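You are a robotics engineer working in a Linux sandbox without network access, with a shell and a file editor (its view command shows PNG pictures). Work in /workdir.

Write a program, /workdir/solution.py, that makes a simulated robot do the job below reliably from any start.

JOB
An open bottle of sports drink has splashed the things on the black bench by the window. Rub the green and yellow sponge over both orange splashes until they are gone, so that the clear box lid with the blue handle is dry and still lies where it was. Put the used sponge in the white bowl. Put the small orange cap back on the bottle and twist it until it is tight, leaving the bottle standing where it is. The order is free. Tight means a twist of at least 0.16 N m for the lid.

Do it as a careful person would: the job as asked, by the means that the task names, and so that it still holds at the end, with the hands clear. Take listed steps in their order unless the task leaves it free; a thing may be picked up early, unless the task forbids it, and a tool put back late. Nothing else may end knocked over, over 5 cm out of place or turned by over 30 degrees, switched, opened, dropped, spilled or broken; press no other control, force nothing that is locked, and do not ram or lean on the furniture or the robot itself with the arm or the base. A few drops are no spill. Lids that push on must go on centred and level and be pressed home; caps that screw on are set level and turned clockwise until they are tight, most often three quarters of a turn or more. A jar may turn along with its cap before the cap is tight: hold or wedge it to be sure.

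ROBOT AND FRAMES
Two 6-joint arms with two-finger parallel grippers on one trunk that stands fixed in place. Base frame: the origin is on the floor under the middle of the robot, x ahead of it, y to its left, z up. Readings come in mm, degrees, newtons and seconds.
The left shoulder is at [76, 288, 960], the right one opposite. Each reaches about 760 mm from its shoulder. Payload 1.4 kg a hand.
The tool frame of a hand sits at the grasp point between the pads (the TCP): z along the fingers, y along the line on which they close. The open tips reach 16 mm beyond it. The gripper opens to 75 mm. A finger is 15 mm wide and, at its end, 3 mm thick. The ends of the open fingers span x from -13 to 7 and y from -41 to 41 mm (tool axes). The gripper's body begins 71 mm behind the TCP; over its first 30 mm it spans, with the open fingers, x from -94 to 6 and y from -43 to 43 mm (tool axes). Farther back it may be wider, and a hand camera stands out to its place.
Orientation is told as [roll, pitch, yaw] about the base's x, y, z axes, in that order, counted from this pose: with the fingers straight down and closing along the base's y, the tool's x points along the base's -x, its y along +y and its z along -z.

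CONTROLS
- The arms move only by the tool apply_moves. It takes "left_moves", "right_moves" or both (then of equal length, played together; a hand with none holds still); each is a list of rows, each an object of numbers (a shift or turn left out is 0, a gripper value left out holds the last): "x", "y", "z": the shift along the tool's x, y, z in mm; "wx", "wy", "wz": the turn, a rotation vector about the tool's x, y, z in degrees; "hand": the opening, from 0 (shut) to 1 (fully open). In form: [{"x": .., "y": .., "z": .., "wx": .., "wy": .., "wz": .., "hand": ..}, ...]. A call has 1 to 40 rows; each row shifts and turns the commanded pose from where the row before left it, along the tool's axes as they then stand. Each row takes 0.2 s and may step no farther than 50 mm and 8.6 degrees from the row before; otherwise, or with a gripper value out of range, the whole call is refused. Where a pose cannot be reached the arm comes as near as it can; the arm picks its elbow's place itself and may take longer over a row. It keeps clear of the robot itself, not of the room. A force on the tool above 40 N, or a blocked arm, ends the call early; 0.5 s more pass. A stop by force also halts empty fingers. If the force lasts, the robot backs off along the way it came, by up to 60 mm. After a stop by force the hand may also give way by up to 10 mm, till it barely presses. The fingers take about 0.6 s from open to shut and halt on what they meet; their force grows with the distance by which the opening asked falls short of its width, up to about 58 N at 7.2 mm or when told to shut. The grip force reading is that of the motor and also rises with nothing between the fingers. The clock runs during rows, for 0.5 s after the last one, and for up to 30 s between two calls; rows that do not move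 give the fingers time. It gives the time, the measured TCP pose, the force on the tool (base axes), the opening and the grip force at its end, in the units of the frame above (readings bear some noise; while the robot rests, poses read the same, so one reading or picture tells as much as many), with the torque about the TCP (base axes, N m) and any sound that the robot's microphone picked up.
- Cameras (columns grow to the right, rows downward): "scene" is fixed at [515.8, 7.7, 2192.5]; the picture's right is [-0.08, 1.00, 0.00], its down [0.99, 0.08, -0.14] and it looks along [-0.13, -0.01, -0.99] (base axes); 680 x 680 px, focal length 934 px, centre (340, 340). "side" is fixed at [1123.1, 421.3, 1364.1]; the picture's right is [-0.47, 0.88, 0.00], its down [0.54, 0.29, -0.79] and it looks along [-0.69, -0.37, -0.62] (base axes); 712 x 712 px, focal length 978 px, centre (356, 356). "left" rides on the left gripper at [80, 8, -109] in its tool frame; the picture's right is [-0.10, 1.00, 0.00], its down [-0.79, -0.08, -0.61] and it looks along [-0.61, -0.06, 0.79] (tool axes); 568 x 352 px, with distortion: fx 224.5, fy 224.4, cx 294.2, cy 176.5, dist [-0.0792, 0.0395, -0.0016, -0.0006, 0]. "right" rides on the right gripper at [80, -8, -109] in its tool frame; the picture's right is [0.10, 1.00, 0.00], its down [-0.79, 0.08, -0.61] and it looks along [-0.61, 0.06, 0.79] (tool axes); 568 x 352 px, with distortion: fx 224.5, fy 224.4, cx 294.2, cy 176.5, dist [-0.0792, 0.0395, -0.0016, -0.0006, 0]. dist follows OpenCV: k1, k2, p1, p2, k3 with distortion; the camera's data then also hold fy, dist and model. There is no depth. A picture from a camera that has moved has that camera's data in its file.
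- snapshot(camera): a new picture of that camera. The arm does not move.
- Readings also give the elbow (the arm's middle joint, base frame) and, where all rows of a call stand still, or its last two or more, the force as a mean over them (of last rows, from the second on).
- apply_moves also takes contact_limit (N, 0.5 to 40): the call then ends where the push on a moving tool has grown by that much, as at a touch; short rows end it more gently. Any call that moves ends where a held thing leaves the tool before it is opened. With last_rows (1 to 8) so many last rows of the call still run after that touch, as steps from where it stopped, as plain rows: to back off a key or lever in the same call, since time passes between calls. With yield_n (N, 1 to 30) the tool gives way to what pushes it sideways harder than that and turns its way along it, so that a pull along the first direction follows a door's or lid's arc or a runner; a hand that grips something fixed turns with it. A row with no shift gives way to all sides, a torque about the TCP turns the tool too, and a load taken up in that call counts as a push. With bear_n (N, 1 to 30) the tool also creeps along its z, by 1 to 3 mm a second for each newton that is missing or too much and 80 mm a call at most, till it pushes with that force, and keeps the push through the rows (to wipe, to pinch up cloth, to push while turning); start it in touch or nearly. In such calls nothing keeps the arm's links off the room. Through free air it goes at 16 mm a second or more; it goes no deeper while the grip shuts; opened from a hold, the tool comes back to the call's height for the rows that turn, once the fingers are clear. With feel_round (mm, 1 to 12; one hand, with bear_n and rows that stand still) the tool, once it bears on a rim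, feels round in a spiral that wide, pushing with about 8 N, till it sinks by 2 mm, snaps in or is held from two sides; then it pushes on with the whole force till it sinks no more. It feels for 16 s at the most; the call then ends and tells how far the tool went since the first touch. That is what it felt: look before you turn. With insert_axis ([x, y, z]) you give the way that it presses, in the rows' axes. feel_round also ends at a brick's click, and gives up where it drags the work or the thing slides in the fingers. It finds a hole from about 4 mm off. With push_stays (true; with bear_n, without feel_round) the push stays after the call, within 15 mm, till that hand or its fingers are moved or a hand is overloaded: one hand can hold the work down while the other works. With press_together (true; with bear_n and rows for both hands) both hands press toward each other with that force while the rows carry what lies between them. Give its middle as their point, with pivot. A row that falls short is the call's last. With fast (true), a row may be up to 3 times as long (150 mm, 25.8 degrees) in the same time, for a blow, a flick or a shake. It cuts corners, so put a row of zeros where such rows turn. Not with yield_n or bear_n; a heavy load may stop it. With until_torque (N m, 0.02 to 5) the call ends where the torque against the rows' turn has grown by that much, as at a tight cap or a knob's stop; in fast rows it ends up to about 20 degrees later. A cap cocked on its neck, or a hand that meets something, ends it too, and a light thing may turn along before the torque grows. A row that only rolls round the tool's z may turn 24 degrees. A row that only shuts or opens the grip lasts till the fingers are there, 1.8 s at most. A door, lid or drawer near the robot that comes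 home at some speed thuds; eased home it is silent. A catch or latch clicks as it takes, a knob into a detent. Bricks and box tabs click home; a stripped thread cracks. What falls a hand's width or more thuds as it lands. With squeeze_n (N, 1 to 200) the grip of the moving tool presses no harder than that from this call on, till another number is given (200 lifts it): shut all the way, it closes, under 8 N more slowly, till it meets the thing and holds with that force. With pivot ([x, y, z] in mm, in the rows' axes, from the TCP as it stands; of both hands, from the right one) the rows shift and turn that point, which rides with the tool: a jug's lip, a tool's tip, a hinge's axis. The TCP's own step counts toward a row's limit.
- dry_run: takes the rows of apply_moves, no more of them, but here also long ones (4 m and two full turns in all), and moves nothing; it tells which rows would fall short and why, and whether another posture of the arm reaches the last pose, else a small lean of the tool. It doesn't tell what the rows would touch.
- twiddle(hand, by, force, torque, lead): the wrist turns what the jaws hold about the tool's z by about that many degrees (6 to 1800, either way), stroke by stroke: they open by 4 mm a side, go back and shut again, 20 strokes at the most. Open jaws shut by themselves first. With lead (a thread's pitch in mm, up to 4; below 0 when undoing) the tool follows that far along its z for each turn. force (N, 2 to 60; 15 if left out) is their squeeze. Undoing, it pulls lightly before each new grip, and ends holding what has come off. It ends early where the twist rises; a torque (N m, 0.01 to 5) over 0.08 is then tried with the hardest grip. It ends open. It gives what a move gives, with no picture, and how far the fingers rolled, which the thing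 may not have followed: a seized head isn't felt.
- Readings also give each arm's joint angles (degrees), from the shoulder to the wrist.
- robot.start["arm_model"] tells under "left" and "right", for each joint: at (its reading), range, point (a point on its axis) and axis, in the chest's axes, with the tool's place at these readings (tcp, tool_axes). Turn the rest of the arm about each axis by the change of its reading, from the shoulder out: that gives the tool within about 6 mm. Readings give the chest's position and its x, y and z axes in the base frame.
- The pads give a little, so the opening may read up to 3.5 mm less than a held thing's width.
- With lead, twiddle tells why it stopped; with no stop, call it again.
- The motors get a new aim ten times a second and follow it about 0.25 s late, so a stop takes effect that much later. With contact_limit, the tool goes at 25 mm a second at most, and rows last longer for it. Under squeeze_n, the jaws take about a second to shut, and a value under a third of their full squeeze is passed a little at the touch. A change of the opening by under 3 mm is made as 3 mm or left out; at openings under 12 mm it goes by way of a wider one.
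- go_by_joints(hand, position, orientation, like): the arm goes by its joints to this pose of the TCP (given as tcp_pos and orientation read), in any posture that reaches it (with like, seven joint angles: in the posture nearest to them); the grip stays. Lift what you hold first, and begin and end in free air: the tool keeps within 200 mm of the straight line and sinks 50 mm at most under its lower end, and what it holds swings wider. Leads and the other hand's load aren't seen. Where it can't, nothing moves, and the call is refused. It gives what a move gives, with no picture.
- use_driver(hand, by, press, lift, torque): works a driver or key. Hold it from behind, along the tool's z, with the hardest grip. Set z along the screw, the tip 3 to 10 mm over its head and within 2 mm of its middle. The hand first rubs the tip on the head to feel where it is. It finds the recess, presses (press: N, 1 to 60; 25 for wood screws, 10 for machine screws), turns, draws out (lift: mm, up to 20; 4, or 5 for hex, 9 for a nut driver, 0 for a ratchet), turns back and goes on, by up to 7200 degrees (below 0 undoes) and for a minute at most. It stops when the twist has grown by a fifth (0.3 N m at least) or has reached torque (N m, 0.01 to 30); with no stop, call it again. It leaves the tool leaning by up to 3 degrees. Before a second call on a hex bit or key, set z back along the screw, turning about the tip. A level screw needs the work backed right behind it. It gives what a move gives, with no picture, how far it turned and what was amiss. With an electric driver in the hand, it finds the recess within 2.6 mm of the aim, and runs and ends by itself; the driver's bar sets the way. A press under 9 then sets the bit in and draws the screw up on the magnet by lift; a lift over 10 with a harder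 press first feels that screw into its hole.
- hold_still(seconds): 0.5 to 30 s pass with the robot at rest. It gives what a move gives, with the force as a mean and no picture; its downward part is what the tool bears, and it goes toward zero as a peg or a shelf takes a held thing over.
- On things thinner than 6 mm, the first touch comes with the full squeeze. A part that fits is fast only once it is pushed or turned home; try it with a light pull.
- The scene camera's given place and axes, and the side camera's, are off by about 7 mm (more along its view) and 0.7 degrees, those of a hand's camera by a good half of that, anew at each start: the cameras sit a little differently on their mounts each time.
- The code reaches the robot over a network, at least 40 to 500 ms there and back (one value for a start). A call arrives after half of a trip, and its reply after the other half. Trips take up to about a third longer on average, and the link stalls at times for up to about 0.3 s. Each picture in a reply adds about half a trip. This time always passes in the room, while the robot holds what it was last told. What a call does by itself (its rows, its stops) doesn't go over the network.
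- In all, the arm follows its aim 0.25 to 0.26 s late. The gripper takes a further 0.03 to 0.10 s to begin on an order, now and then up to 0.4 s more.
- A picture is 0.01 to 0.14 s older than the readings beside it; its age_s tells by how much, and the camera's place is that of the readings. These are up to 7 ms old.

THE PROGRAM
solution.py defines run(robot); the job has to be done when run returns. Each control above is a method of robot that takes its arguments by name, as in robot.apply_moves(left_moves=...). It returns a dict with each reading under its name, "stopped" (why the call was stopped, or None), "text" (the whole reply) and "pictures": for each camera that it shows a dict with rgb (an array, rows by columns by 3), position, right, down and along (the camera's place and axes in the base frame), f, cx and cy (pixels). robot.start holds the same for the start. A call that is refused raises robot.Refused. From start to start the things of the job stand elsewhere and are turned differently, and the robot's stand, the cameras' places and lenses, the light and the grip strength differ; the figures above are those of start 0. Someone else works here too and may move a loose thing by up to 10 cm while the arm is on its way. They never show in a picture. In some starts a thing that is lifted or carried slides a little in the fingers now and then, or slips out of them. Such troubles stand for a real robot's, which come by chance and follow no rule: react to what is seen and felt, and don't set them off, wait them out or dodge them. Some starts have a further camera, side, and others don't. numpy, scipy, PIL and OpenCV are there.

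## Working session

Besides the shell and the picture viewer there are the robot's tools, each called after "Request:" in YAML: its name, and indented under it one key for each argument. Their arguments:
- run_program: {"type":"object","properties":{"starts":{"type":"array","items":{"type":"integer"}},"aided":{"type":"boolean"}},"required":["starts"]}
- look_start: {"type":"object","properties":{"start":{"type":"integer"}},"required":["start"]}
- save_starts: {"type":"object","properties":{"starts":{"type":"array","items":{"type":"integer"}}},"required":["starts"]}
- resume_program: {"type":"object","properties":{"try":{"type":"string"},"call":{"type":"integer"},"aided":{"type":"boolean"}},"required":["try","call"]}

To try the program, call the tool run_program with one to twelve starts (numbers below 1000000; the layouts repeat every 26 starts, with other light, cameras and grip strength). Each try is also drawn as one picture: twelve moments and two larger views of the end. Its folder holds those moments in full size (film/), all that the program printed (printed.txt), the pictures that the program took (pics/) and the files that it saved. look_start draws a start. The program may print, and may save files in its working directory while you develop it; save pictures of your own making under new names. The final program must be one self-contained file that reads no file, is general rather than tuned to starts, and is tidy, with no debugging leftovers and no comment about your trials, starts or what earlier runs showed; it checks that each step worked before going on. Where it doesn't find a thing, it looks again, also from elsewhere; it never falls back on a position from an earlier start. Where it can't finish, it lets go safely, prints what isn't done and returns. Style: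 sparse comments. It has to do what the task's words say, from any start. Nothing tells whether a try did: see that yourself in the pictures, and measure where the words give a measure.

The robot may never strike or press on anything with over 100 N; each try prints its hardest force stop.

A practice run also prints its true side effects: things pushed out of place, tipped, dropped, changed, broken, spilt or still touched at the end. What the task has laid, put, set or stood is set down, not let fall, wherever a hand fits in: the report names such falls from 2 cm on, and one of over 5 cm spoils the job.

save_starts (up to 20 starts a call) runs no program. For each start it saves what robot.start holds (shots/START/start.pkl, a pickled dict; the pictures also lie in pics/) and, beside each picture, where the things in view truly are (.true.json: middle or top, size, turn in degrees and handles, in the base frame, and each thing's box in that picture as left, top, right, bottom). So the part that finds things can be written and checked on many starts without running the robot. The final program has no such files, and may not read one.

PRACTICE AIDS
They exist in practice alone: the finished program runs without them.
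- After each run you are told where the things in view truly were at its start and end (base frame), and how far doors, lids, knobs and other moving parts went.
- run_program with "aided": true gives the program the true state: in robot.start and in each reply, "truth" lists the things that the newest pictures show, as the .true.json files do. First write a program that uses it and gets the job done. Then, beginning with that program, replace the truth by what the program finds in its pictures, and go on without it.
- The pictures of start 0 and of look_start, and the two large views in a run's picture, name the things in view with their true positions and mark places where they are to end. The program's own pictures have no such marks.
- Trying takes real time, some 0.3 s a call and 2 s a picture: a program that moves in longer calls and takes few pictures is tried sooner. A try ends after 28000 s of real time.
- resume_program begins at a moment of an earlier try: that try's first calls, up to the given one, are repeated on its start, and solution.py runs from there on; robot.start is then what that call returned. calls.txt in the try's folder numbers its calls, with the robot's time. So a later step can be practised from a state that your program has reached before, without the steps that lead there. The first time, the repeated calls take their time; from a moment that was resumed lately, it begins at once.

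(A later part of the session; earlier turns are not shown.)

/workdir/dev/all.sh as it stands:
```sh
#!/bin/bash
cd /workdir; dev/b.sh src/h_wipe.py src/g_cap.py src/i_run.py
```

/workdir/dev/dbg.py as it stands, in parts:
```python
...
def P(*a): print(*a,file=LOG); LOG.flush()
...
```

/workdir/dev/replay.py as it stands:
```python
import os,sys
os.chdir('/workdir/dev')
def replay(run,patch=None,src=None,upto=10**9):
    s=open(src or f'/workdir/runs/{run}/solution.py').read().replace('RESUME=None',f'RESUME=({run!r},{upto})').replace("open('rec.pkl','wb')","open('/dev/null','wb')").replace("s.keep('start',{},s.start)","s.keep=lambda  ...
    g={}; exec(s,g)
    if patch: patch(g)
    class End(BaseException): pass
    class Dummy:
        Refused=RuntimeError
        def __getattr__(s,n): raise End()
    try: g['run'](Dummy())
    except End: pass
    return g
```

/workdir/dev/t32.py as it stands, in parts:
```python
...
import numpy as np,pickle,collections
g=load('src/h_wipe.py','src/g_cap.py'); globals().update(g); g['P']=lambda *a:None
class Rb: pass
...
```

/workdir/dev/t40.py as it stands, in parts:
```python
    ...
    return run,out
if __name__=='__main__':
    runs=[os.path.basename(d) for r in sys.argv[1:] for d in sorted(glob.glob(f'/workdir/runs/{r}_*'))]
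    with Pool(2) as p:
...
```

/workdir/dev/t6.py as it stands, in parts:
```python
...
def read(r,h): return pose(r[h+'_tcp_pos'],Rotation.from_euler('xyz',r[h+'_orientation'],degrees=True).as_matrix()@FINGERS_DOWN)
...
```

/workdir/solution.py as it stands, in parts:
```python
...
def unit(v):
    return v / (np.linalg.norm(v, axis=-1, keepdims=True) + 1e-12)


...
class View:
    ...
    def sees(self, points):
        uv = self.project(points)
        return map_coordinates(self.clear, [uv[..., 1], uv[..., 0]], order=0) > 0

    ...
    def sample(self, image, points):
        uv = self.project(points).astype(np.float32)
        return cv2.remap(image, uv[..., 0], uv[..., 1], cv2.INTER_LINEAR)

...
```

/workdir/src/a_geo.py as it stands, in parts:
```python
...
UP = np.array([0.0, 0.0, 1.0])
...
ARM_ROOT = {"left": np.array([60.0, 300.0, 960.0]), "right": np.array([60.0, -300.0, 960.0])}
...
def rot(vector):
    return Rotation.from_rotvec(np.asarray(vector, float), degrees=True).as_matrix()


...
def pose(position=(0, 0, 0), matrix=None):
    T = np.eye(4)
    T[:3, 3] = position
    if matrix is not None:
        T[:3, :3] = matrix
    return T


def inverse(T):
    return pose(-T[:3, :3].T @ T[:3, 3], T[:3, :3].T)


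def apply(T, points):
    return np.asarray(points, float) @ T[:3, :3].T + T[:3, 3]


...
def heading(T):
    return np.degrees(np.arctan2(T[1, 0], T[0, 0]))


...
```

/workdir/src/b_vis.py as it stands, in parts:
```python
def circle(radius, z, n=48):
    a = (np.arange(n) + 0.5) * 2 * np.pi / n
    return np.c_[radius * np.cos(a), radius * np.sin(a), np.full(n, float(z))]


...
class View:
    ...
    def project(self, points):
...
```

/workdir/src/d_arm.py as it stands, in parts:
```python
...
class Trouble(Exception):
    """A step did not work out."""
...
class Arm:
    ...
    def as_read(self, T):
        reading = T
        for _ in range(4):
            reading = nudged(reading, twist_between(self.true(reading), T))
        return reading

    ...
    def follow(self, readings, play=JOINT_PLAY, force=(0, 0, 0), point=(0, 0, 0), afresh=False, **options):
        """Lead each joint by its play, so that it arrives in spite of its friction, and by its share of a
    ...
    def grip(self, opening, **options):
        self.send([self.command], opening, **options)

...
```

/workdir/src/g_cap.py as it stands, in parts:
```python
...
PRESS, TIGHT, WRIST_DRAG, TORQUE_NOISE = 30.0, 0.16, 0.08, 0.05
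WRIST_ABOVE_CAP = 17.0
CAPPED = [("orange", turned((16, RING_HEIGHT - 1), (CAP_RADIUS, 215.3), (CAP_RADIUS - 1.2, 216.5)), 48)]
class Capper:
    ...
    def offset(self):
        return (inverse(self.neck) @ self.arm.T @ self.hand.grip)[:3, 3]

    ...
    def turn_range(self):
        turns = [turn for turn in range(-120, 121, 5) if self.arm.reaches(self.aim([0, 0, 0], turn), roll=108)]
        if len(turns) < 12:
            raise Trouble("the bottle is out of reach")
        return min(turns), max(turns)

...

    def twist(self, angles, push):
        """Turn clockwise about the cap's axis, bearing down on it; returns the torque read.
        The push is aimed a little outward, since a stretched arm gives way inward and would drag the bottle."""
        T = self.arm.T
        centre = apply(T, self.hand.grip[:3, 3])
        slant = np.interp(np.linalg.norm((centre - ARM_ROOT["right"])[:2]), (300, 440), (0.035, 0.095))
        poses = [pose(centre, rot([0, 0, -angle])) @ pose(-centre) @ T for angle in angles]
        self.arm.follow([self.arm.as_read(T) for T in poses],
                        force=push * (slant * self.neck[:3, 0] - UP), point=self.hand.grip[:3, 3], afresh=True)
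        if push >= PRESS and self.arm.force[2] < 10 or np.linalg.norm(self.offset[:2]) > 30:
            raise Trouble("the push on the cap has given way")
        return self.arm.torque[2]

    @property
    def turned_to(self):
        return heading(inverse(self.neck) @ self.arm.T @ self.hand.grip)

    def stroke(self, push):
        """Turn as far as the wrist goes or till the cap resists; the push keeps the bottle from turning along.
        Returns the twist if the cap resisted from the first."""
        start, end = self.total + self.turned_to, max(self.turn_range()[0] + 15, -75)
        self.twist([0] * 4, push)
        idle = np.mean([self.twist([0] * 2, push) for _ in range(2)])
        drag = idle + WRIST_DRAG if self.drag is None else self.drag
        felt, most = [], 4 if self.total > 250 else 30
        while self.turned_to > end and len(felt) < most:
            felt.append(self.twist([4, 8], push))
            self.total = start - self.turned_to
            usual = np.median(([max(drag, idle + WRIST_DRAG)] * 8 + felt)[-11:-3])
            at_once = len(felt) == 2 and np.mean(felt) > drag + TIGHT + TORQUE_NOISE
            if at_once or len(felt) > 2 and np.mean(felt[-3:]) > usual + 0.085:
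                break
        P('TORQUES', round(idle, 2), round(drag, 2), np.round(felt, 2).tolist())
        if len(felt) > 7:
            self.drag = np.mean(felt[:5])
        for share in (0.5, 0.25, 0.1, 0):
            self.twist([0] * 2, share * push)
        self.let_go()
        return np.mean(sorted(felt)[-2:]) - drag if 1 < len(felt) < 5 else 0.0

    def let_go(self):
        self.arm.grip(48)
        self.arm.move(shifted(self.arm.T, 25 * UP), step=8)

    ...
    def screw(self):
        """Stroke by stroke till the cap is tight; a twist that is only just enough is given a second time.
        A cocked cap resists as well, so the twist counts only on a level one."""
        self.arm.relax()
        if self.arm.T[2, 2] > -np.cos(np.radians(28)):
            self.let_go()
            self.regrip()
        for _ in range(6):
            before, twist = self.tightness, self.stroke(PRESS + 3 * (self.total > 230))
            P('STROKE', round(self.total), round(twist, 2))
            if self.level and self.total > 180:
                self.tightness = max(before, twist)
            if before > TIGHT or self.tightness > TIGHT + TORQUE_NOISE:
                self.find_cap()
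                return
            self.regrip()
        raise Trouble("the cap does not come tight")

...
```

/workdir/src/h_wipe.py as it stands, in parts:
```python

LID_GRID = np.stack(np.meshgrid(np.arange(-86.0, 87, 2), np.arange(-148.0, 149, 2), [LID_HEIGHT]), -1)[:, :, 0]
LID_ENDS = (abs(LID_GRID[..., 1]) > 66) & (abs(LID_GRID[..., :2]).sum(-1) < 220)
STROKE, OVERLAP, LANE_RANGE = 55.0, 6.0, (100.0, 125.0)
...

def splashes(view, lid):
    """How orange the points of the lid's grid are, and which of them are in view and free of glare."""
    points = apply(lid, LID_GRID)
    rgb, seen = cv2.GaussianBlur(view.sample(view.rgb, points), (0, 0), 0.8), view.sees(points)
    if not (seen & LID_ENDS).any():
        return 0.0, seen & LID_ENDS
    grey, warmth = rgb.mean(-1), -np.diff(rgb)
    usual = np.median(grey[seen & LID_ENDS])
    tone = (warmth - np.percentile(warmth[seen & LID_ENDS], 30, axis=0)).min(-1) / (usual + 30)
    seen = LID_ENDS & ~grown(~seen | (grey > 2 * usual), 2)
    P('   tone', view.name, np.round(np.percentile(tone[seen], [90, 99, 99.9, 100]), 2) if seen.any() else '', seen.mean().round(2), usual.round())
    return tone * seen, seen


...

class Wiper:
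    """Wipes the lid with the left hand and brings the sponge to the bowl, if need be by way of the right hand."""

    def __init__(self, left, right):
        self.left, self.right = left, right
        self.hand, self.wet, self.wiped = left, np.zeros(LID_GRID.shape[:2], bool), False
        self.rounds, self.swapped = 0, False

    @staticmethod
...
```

View /workdir/runs/048_start2141/film.png

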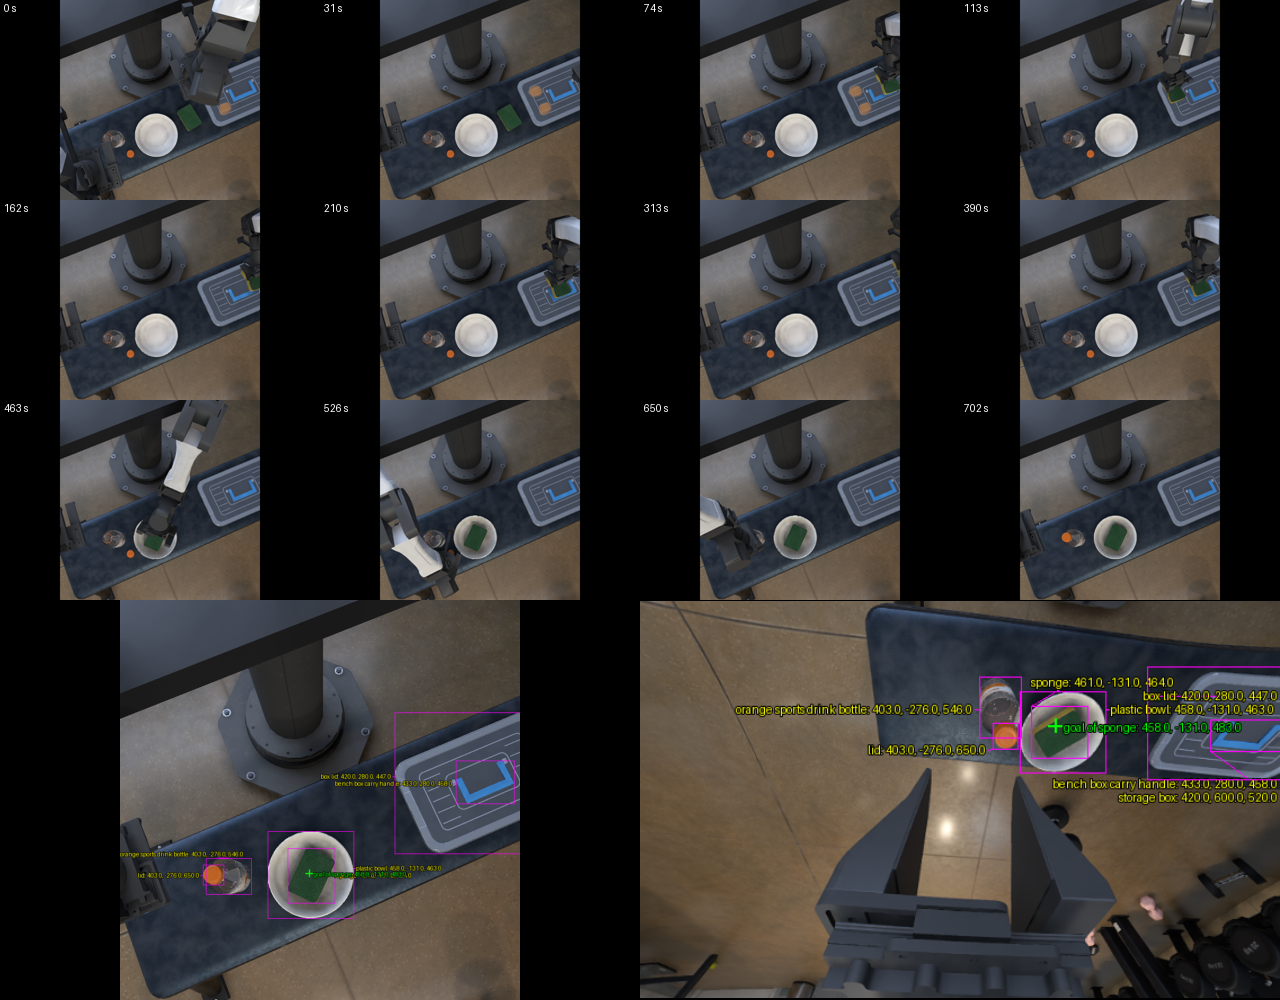

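```bash
cd /workdir; grep -B22 -A14 "^TROUBLE" runs/048_start2083/log.txt | grep -v "pred\|cand" | cut -c1-220; grep -n -B12 "^WET" runs/048_start2141/log.txt | grep "snap\|WET" | head -12; cat dev/mo.py
```

```text
   sight 0.46 5.0 16 [ 0.3  0.8 -2.2] [-5.9  0.8]
SEATED [ 0.  -0.2 -6.5]
#191 go_by_joints r 0 {'hand': 'right', 'position': [500.3, -321.2, 667.8], 'orientation': [6.0, -16.2, 82.6], 'like': [-3.4, 66.8, 0.0, 73.8, 44.5, 73.5, -87.6]} t337 [500.6 -321.4 668.1] [6 -16.3 82.5] F [-0.2 0.3 0.2]
#192  r 4  t339 [500.6 -321.2 667.3] [6 -16.1 82.6] F [-3.6 0.3 29.1] M [0.04 -0.42 0.08] op 30.2 34.6  (502,-317,653,109,0) (502,-317,546,-158,0) 
#193  r 2  t340 [500.4 -321.5 666.8] [6 -16.1 82.6] F [-5 -0.1 29.8] M [0.05 -0.54 0.06] op 30.2 33.6  (502,-317,653,109,0) (502,-317,547,-158,0) 
#194  r 2  t341 [500.7 -321.5 666.8] [6 -16.1 82.6] F [-4.2 -0.2 28.1] M [0.1 -0.45 0.06] op 30.2 34.5  (503,-317,653,109,0) (502,-317,547,-158,0) 
#195  r 2  t342 [499.1 -321.9 666.5] [5.9 -15.4 75.3] F [-1.3 -0.9 27.3] M [0.08 -0.48 0.19] op 30.2 33.9  (503,-317,653,102,0) (503,-317,547,-158,0) 
#196  r 2  t343 [498.2 -322.1 666.2] [5.5 -14.8 68] F [-3.2 0.9 27.1] M [0.11 -0.43 0.14] op 30.2 34.0  (502,-317,653,95,0) (502,-317,546,-158,0) 
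#197  r 2  t344 [496.1 -322.4 665.5] [5.5 -14.2 60.5] F [-2.1 0.6 27.3] M [0.05 -0.45 0.17] op 30.2 33.8  (502,-317,653,87,0) (502,-317,546,-158,0) 
#198  r 2  t345 [494.7 -322 664.9] [5.3 -13.7 53.1] F [-1.1 0.5 26.6] M [0.05 -0.46 0.12] op 30.2 34.1  (502,-317,653,79,0) (502,-317,546,-158,0) 
#199  r 2  t346 [493.6 -320.2 664.6] [5 -13.1 45.8] F [-1.2 -1 27.7] M [0.09 -0.45 0.17] op 30.2 34.2  (502,-317,653,72,0) (502,-317,546,-159,0) 
#200  r 2  t348 [492 -320 663.8] [4.5 -12.6 38.2] F [-1.3 -1 27] M [0.11 -0.47 0.16] op 30.2 33.9  (502,-317,652,64,0) (502,-317,546,-159,0) 
#201  r 2  t349 [491.1 -319.6 663.5] [4 -12.3 30.6] F [-0.8 -0.4 26.7] M [0.02 -0.42 0.05] op 30.2 34.1  (502,-317,652,56,0) (502,-317,546,-159,0) 
#202  r 2  t350 [491.9 -318.7 663.6] [3.3 -12 23.3] F [-3.1 -1 26.9] M [0.01 -0.55 0.13] op 30.2 33.8  (503,-317,652,49,0) (502,-317,546,-159,0) 
#203  r 2  t351 [490.1 -317.7 663] [2.6 -11.5 15.6] F [-2.6 -1.2 27.5] M [0.07 -0.57 0.13] op 30.2 33.9  (503,-317,652,41,0) (502,-317,546,-159,0) 
#204  r 2  t352 [490.4 -316.8 662.7] [2 -11.5 8.2] F [-2.7 -0.5 28.1] M [-0.04 -0.58 0.1] op 30.2 33.8  (503,-317,652,33,0) (502,-317,547,-159,0) 
#205  r 2  t353 [488.7 -315.9 661] [1.3 -11.1 0.6] F [-4 0.4 27.6] M [-0.07 -0.7 0.03] op 30.2 34.0  (503,-317,652,26,0) (502,-317,547,-159,0) 
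#206  r 2  t354 [487.1 -315.4 658.6] [0.4 -10.4 -6.9] F [-4.3 0.4 29.8] M [-0.13 -0.82 0.07] op 30.2 34.2  (504,-317,652,18,0) (503,-317,547,-159,0) 
#207  r 2  t356 [489.2 -314.7 658.6] [-0.4 -10.6 -14.1] F [-5.8 0.5 32.1] M [-0.18 -0.77 0.07] op 30.2 34.7  (505,-317,652,10,1) (504,-317,547,-159,1) 
#208  r 2  t357 [494.5 -315.3 657.9] [-1.2 -11.7 -21.4] F [-3.3 -0.5 30.6] M [-0.25 -0.6 0.1] op 30.2 34.5  (511,-319,653,3,2) (507,-318,547,-159,3) 
#209  r 2  t358 [505.5 -319 657.3] [-2.1 -14.5 -28.9] F [-0.3 -1.1 27.5] M [-0.3 -0.42 0.08] op 30.4 34.8  (522,-324,653,-5,6) (512,-320,548,-160,6) 
#210  r 2  t359 [526.8 -333.6 654.9] [-3.1 -20.4 -36.7] F [1.2 -3.9 23.9] M [-0.19 -0.21 0.13] op 30.4 34.7  (543,-341,651,-13,13) (523,-329,549,-160,13) 
TROUBLE Trouble('the hand is not where it was sent')
#211 hold_still r 0 {'seconds': 0.5} t360 [526.9 -334 654.8] [-3.1 -20.5 -36.8] F [0.8 -2.8 23.4] M [-0.28 -0.24 0.1] op 30.2 34.8  (543,-342,651,-13,13) (523,-329,549,-160,13) 
#212 go_by_joints r 0 {'hand': 'right', 'position': [526.9, -334.0, 654.8], 'orientation': [-3.1, -20.5, -36.8], 'like': [-2.0, 64.7, 0.0, 83.3, 16.7, 104.1, 33.4]} t361 [536.1 -337.9 655.9] [-2.8 -22.5 -37.2] F [-2.5 0.
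#213  r 1  t362 [531.6 -336.6 655.5] [-3.1 -21.8 -37] F [3.8 0.2 -1.3] M [-0.08 -0.05 -0.01] op 55.4 0.1  (500,-328,653,-13,3) (501,-322,548,-161,3) 
#214  r 9  t365 [531.1 -335.8 693.7] [-2.9 -21.4 -36.9] F [4.8 -0.2 -2.8] M [-0.05 -0.08 -0.03] op 55.4 0.1  (503,-316,652,-13,0) (503,-316,546,-161,0) 
#215  r 31  t372 [500.2 -319.7 690.5] [4.8 -18.7 82.5] F [-5.2 1.4 2.7] M [-0.06 -0.01 -0.06] op 55.4 0.0  (503,-316,652,-13,0) (503,-316,546,-161,0) 
#216  r 5  t374 [501.5 -319.8 683.9] [4.6 -18.6 82.9] F [-2.6 0.2 2.2] M [0.02 0.05 -0.01] op 55.4 0.0  (503,-316,652,-13,0) (503,-316,546,-161,0) 
#217 snap right
recentre 1.0 [3.3 0.2] 0.6
LEVEL 1.0
#218  r 7  t376 [504.3 -320.1 665.2] [4.7 -18.8 82.8] F [-5.6 1 1.8] M [-0.07 0 -0.05] op 55.4 0.0  (503,-316,652,-13,0) (503,-316,546,-161,0) 
#219 snap right
recentre 0.92 [ 0.3 -0.9] 0.52
LEVEL 0.92
#220  r 1 {'squeeze_n': 40.0} t378 [505.2 -319.9 664.1] [4.4 -18.8 83] F [1.9 -0.4 2] M [-0.05 -0.09 0.02] op 30.4 36.1  (504,-316,652,-13,0) (504,-316,547,-161,0) 
81-#19 snap left
82-#20 snap scene
88:WET 997 0 [-100. -110.]
133-#40 snap left
134-#41 snap scene
142:WET 1273 0 [-100. -112.]
246-#86 snap left
247-#87 snap scene
255:WET 5 0 [125.]
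309-#111 snap left
310-#112 snap scene
318:WET 23 0 [125.]
import sys,cv2,numpy as np
d,cols,sc=sys.argv[1],int(sys.argv[2]),float(sys.argv[3]); ims=[]
import glob
for a in sys.argv[4:]:
    if ':' in a: d,a=a.split(':')
    f=glob.glob(f'/workdir/runs/{d}/pics/{int(a):03d}_*.png')[0]; im=cv2.imread(f)
    W,H=int(568*sc),int(352*sc); k=min(W/im.shape[1],H/im.shape[0]); im=cv2.resize(im,None,fx=k,fy=k,interpolation=cv2.INTER_AREA if k<1 else cv2.INTER_CUBIC)[:H,:W]
    o=np.zeros((H,W,3),np.uint8); o[:im.shape[0],:im.shape[1]]=im; cv2.putText(o,f'{d[4:]} {a}',(3,14),0,.5,(0,255,255),1); ims.append(o)
while len(ims)%cols: ims.append(ims[0]*0)
cv2.imwrite('/workdir/dev/m0.png',np.vstack([np.hstack(ims[i:i+cols]) for i in range(0,len(ims),cols)]))
```

```bash
cd /workdir; python - <<'E'
s=open('src/g_cap.py').read()
def rep(a,b):
    global s
    assert s.count(a)==1,a
    s=s.replace(a,b)
i=s.index("    def twist(self"); j=s.index("    def let_go")
s=s[:i]+'''    def twist(self, angles, push):
        """Turn clockwise about the cap's axis, bearing on it with this force; returns the torque read."""
        T = self.arm.T
        centre = apply(T, self.hand.grip[:3, 3])
        poses = [pose(centre, rot([0, 0, -angle])) @ pose(-centre) @ T for angle in angles]
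        self.arm.follow([self.arm.as_read(T) for T in poses], force=push, point=self.hand.grip[:3, 3], afresh=True)
        if -push[2] >= PRESS and self.arm.force[2] < 10 or np.linalg.norm(self.offset[:2]) > 30:
            raise Trouble("the push on the cap has given way")
        return self.arm.torque[2]

    @property
    def turned_to(self):
        return heading(inverse(self.neck) @ self.arm.T @ self.hand.grip)

    def stroke(self):
        """Turn as far as the wrist goes or till the cap resists; the push keeps the bottle from turning along.
        The last strokes are short, and push a little outward, as the stretched arm tends to drag the bottle in.
        Returns the twist if the cap resisted from the first."""
        start, end = self.total + self.turned_to, max(self.turn_range()[0] + 15, -75)
        push, most = -PRESS * UP, 30
        if self.total > NEARLY_HOME:
            slant = np.interp(np.linalg.norm((self.neck[:3, 3] - ARM_ROOT["right"])[:2]), (300, 440), (0.03, 0.075))
            push, most = 1.1 * PRESS * (slant * self.neck[:3, 0] - UP), 4
        self.twist([0] * 4, push)
        idle = np.mean([self.twist([0] * 2, push) for _ in range(2)])
        drag, felt = idle + WRIST_DRAG if self.drag is None else self.drag, []
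        while self.turned_to > end and len(felt) < most:
            felt.append(self.twist([4, 8], push))
            self.total = start - self.turned_to
            usual = np.median(([max(drag, idle + WRIST_DRAG)] * 8 + felt)[-11:-3])
            at_once = len(felt) == 2 and np.mean(felt) > drag + TIGHT + TORQUE_NOISE
            if at_once or len(felt) > 2 and np.mean(felt[-3:]) > usual + 0.085:
                break
        P('TORQUES', round(idle, 2), round(drag, 2), np.round(felt, 2).tolist())
        if len(felt) > 7:
            self.drag = np.mean(felt[:5])
        for share in (0.5, 0.25, 0.1, 0):
            self.twist([0] * 2, share * push)
        self.let_go()
        return np.mean(sorted(felt)[-2:]) - drag if 1 < len(felt) < 5 else 0.0

'''+s[j:]
rep("self.stroke(PRESS + 3 * (self.total > 230))","self.stroke()")
rep("for _ in range(6):\n            before, twist","for _ in range(8):\n            before, twist")
rep("WRIST_ABOVE_CAP = 17.0","WRIST_ABOVE_CAP, NEARLY_HOME = 17.0, 230.0")
open('src/g_cap.py','w').write(s)
E
ls runs/048_start2141/pics | head -60 | tr '\n' ' '; grep -c snap runs/048_start2141/log.txt; grep "snap" runs/048_start2141/log.txt | grep -n "#86 \|#111 \|#40 "
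```

```text
000_left.json 000_left.png 000_right.json 000_right.png 000_scene.json 000_scene.png 000_side.json 000_side.png 005_left.json 005_left.png 007_left.json 007_left.png 011_left.json 011_left.png 013_left.json 013_left.png 017_left.json 017_left.png 019_left.json 019_left.png 020_left.json 020_left.png 022_scene.json 022_scene.png 024_left.json 024_left.png 025_scene.json 025_scene.png 029_left.json 029_left.png 032_left.json 032_left.png 039_left.json 039_left.png 051_left.json 051_left.png 052_scene.json 052_scene.png 054_left.json 054_left.png 068_left.json 068_left.png 081_left.json 081_left.png 094_left.json 094_left.png 109_left.json 109_left.png 110_scene.json 110_scene.png 112_left.json 112_left.png 124_left.json 124_left.png 138_left.json 138_left.png 139_scene.json 139_scene.png 143_left.json 143_left.png 79
14:#40 snap left
20:#86 snap left
24:#111 snap left
```

```bash
cd /workdir; cat > dev/t41.py <<'E'
import sys,os,glob
sys.path.insert(0,'/workdir/dev')
import numpy as np,cv2
from replay import replay
ims=[]
def patch(g):
    g['P']=lambda *a:None
    old=g['splashes']
    def new(view,lid):
        tone,seen=old(view,lid)
        if view.name=='left':
            im=np.ascontiguousarray(view.rgb[...,::-1].astype(np.uint8)); im=cv2.resize(im,None,fx=1.5,fy=1.5)
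            uv=view.project(g['apply'](lid,g['LID_GRID']))*1.5
            for (u,v),t,s in zip(uv.reshape(-1,2)[::1],np.broadcast_to(tone,seen.shape).ravel(),seen.ravel()):
                if s and t>0.12: cv2.circle(im,(int(u),int(v)),1,(0,0,255),-1)
            rim=view.project(g['apply'](lid,g['slab'](212,336,34,10)))*1.5
            for u,v in rim: cv2.circle(im,(int(u),int(v)),2,(0,255,0),-1)
            ims.append(im)
        return tone,seen
    g['splashes']=new
replay(sys.argv[1],patch,upto=int(sys.argv[2]))
ims=ims[-4:]
while len(ims)%2: ims.append(ims[0]*0)
cv2.imwrite('/workdir/dev/m0.png',np.vstack([np.hstack(ims[i:i+2]) for i in range(0,len(ims),2)]))
E
cd dev; python t41.py 048_start2141 113
```

```text
(no output)
```

View /workdir/dev/m0.png

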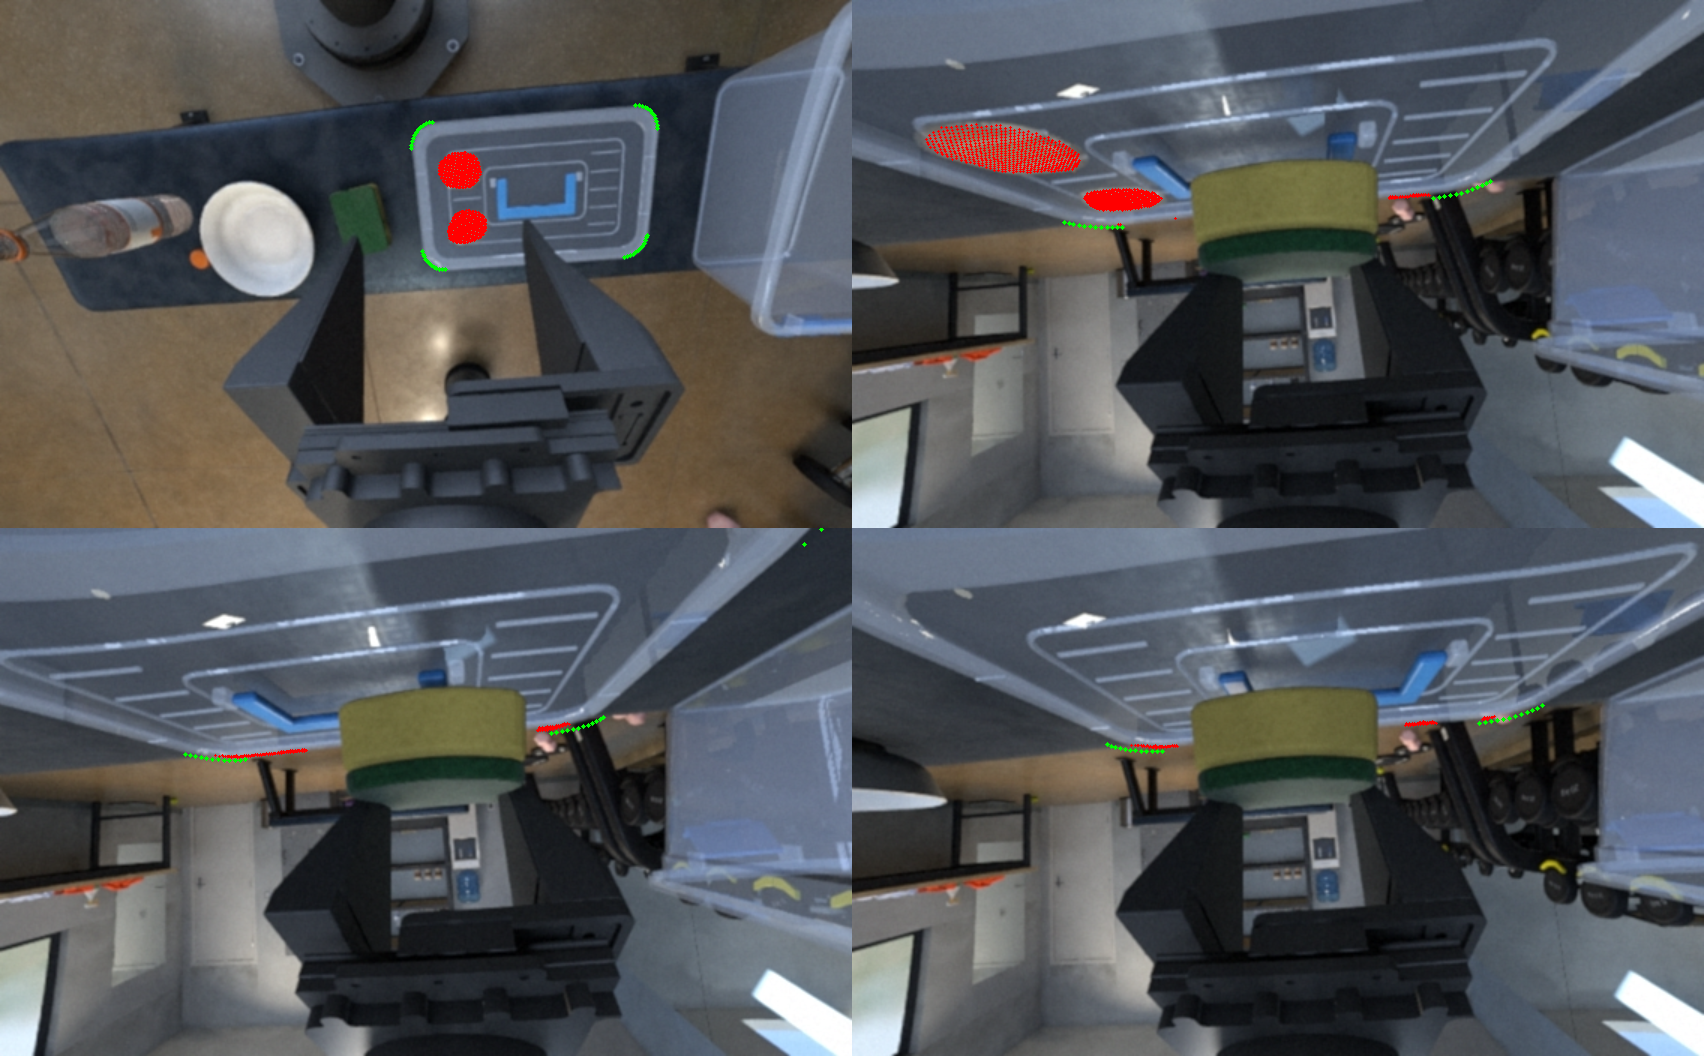

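```bash
cd /workdir; python - <<'E'
s=open('src/h_wipe.py').read()
def rep(a,b):
    global s
    assert s.count(a)==1,a
    s=s.replace(a,b)
rep('''def splashes(view, lid):
    """How orange the points of the lid's grid are, and which of them are in view and free of glare."""
    points = apply(lid, LID_GRID)
    rgb, seen = cv2.GaussianBlur(view.sample(view.rgb, points), (0, 0), 0.8), view.sees(points)
''','''def well_inside(view, lid):
    """Which points of the lid's grid lie some pixels short of its far rim, behind which the floor shows."""
    ray = LID_GRID - apply(inverse(lid), view.T[:3, 3])
    slip = 7 / view.f * (ray ** 2).sum(-1, keepdims=True) / abs(ray[..., 2:])
    return (abs(LID_GRID[..., :2] + slip * unit(ray[..., :2])) < [106, 168]).all(-1)


def splashes(view, lid):
    """How orange the points of the lid's grid are, and which of them are in view and free of glare."""
    points = apply(lid, LID_GRID)
    rgb = cv2.GaussianBlur(view.sample(view.rgb, points), (0, 0), 0.8)
    seen = view.sees(points) & well_inside(view, lid)
''')
open('src/h_wipe.py','w').write(s)
E
dev/all.sh; cp solution.py dev/cur.py
cat > dev/t42.py <<'E'
import sys,os,glob
sys.path.insert(0,'/workdir/dev')
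from multiprocessing import Pool
import numpy as np
class Done(BaseException): pass
def one(run):
    from replay import replay
    out=[]
    def patch(g):
        g['P']=lambda *a:None
        src=open('/workdir/src/h_wipe.py').read(); h=dict(g); exec(src[:src.index('class Wiper')],h)
        old=g['splashes']; st={'wet':np.zeros(g['LID_GRID'].shape[:2],bool),'v':[]}
        def new(view,lid):
            st['v'].append(h['splashes'](view,lid)); return old(view,lid)
        g['splashes']=new
        W=g['Wiper']; oi=W.inspect
        def insp(s):
            oi(s); (near,a),(far,b)=st['v'][-2:]; wet=st['wet']
            tone,unseen=np.maximum(near,far)*g['LID_ENDS'],wet&~a&~b
            st['wet']=(tone>0.2)|(tone>0.07)&g['grown'](wet,2)|unseen&(unseen.sum()>25)
            out.append(f"{s.wet.sum()}->{st['wet'].sum()}(u{unseen.sum()},t{tone.max():.2f},n{(wet&a).sum()})")
        W.inspect=insp
        def stop(s): raise Done()
        g['Capper'].work=stop
    try: replay(run,patch)
    except Done: pass
    return run,out
if __name__=='__main__':
    runs=[os.path.basename(d) for r in sys.argv[1:] for d in sorted(glob.glob(f'/workdir/runs/{r}_*'))]
    with Pool(2) as p:
        for run,o in p.imap(one,runs): print(run.ljust(16),' '.join(o),flush=True)
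E
cd dev; time python t42.py 048 044 041
```

```text
1594 solution.py
048_start1329    855->855(u0,t0.40,n0) 1226->1226(u0,t0.39,n855) 0->0(u0,t0.07,n1226)
048_start2083    944->944(u0,t0.45,n0) 1275->1274(u0,t0.44,n941) 0->0(u0,t0.09,n1274)
048_start2126    936->936(u0,t0.42,n0) 1265->1265(u0,t0.41,n936) 0->0(u0,t0.09,n1265)
048_start2141    997->997(u0,t0.42,n0) 1273->1275(u0,t0.42,n997) 5->0(u0,t0.11,n1244) 23->0(u0,t0.13,n0) 27->0(u0,t0.09,n0) 13->0(u0,t0.09,n0) 57->0(u0,t0.09,n0) 66->0(u0,t0.09,n0)
048_start2163    665->665(u0,t0.46,n0) 1210->1210(u0,t0.45,n664) 0->0(u0,t0.03,n1069)
048_start2218    927->927(u0,t0.46,n0) 1252->1252(u0,t0.43,n927) 0->0(u0,t0.06,n1252)
048_start2300    970->970(u0,t0.45,n0) 1289->1289(u0,t0.45,n970) 0->0(u0,t0.06,n1289)
048_start304     988->988(u0,t0.44,n0) 1240->1239(u0,t0.46,n988) 0->0(u0,t0.05,n1238)
048_start306     919->919(u0,t0.44,n0) 1311->1312(u0,t0.48,n919) 0->0(u0,t0.04,n1312)
048_start3152    721->721(u0,t0.43,n0) 1370->1360(u0,t0.42,n721) 0->0(u0,t0.05,n1263)
048_start3378    945->945(u0,t0.44,n0) 1234->1234(u0,t0.44,n855) 0->0(u0,t0.08,n1222)
048_start686305  942->942(u0,t0.43,n0) 1253->1255(u0,t0.45,n942) 0->0(u0,t0.04,n1221)
044_start1329    855->856(u0,t0.40,n0)
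044_start2126    943->944(u0,t0.42,n0) 1242->1242(u0,t0.41,n944) 0->0(u0,t0.09,n1242)
044_start2141    999->999(u0,t0.43,n0) 1272->1275(u0,t0.42,n999) 1->0(u0,t0.12,n1230) 10->0(u0,t0.11,n0) 2->0(u0,t0.08,n0) 0->0(u0,t0.09,n0)
044_start2163    678->678(u0,t0.46,n0) 1185->1185(u0,t0.45,n664) 0->0(u0,t0.04,n1048)
044_start306     918->918(u0,t0.44,n0) 1239->1239(u0,t0.45,n918) 0->0(u0,t0.03,n1239)
044_start3152    707->707(u0,t0.43,n0) 1517->1465(u0,t0.42,n707) 0->0(u0,t0.04,n1395)
044_start3378    943->943(u0,t0.44,n0) 1229->1229(u0,t0.44,n857) 0->0(u0,t0.09,n1155)
044_start686305  940->940(u0,t0.43,n0) 1274->1276(u0,t0.45,n940) 0->0(u0,t0.05,n1248)
044_start686331  924->924(u0,t0.41,n0) 1248->1248(u0,t0.45,n924) 0->0(u0,t0.09,n1096)
044_start686357  975->975(u0,t0.44,n0) 1269->1268(u0,t0.43,n975) 0->0(u0,t0.07,n1146)
041_start3120    984->984(u0,t0.45,n0) 1278->1278(u0,t0.42,n974) 0->0(u0,t0.10,n1138)
041_start3152    696->696(u0,t0.43,n0) 1209->1212(u0,t0.41,n696) 0->0(u0,t0.05,n1184)
041_start3179    542->542(u0,t0.46,n0) 1270->1270(u0,t0.47,n532) 0->0(u0,t0.05,n1161)
041_start3208    496->496(u0,t0.44,n0) 1111->1111(u0,t0.42,n496) 0->0(u0,t0.04,n1063)
041_start3235    831->832(u0,t0.44,n0) 1528->1528(u0,t0.42,n832) 2->2(u0,t0.09,n1509) 0->0(u0,t0.06,n2)
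041_start3265    959->959(u0,t0.47,n0) 1222->1222(u0,t0.44,n895) 0->0(u0,t0.07,n1137)
041_start3292    963->963(u0,t0.43,n0) 1295->1295(u0,t0.42,n961) 0->0(u0,t0.09,n1272)
041_start3323    566->565(u0,t0.45,n0) 1189->1189(u0,t0.43,n516) 0->0(u0,t0.06,n1092)
041_start3351    940->940(u0,t0.42,n0) 1262->1262(u0,t0.40,n940) 0->0(u0,t0.04,n1102)
041_start3378    944->944(u0,t0.44,n0) 1236->1236(u0,t0.44,n890) 0->0(u0,t0.09,n1154)
The lid is dry.
The sponge is in the bowl.
The lid is dry.
The sponge is in the bowl.
The lid is dry.
The sponge is in the bowl.
The lid is dry.
The sponge is in the bowl.
The lid is dry.
The sponge is in the bowl.
Interrupted: stopped in row 3 (left hand): the force on the tool passed its limit at 40 N (the readings are from after the stop); the commanded pose is now the measured one.
The lid is dry.
The sponge is in the bowl.
The lid is dry.
The sponge is in the bowl.
The lid is dry.
The sponge is in the bowl.
The lid is dry.
The sponge is in the bowl.
The lid is dry.
The sponge is in the bowl.
The lid is dry.
The sponge is in the bowl.
The lid is dry.
The sponge is in the bowl.
The lid is dry.
The sponge is in the bowl.
The lid is dry.
The sponge is in the bowl.
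The lid is dry.
The sponge is in the bowl.
real	1m50.516s
user	3m26.726s
sys	0m6.282s
```

```bash
cd /workdir; grep -h descend runs/048_*/log.txt | tr -d '[]' | awk '{printf "%s ", $3; if (NR%3==0) printf "| "} END {print ""}'; dev/all.sh; python -c "
print([(s,s%26) for s in (1329,2126,2163,4163,4180,4191,4221,4244,4267,4284,4319,4347)])"
```

```text
0.6 -1.4 0. | -0.7 1.7 -0.5 | -0.9 -0.5 1.1 | 0.6 0.2 -0.4 | 0.9 -0. -1.3 | -0.6 0.5 -1.8 | 0.7 -0.1 -1.7 | 0.3 -1.2 0.7 | 1.2 -1.1 -0.5 | -2.2 0.9 -0.7 | -2.2 -0. -1.7 | -3.3 0. 0.1 | 0. -0.5 0.5 | -1. -0.1 0.4 | -0.1 -1. 0.5 | -0.9 0.6 0.7 | -0.3 0.5 -1. | -0.8 2.2 -0.1 | 0.1 1.2 0. | 0.2 0.3 -0.2 | -0.3 1.2 -0.5 | 2.3 -2.4 0.2 | 0.9 -0.3 -1.8 | -0.6 1.1 -0.9 | 0.5 0. -0.9 | 0.2 -0.2 0.4 | -1. 1.3 -0.6 | -0.6 1.3 -0.8 | 0.4 -0.2 -0.5 | 0.1 -0.1 0.1 | -3.5 2.2 0.5 | -0.2 -0.1 0.1 | 
1594 solution.py
[(1329, 3), (2126, 20), (2163, 5), (4163, 3), (4180, 20), (4191, 5), (4221, 9), (4244, 6), (4267, 3), (4284, 20), (4319, 3), (4347, 5)]
```

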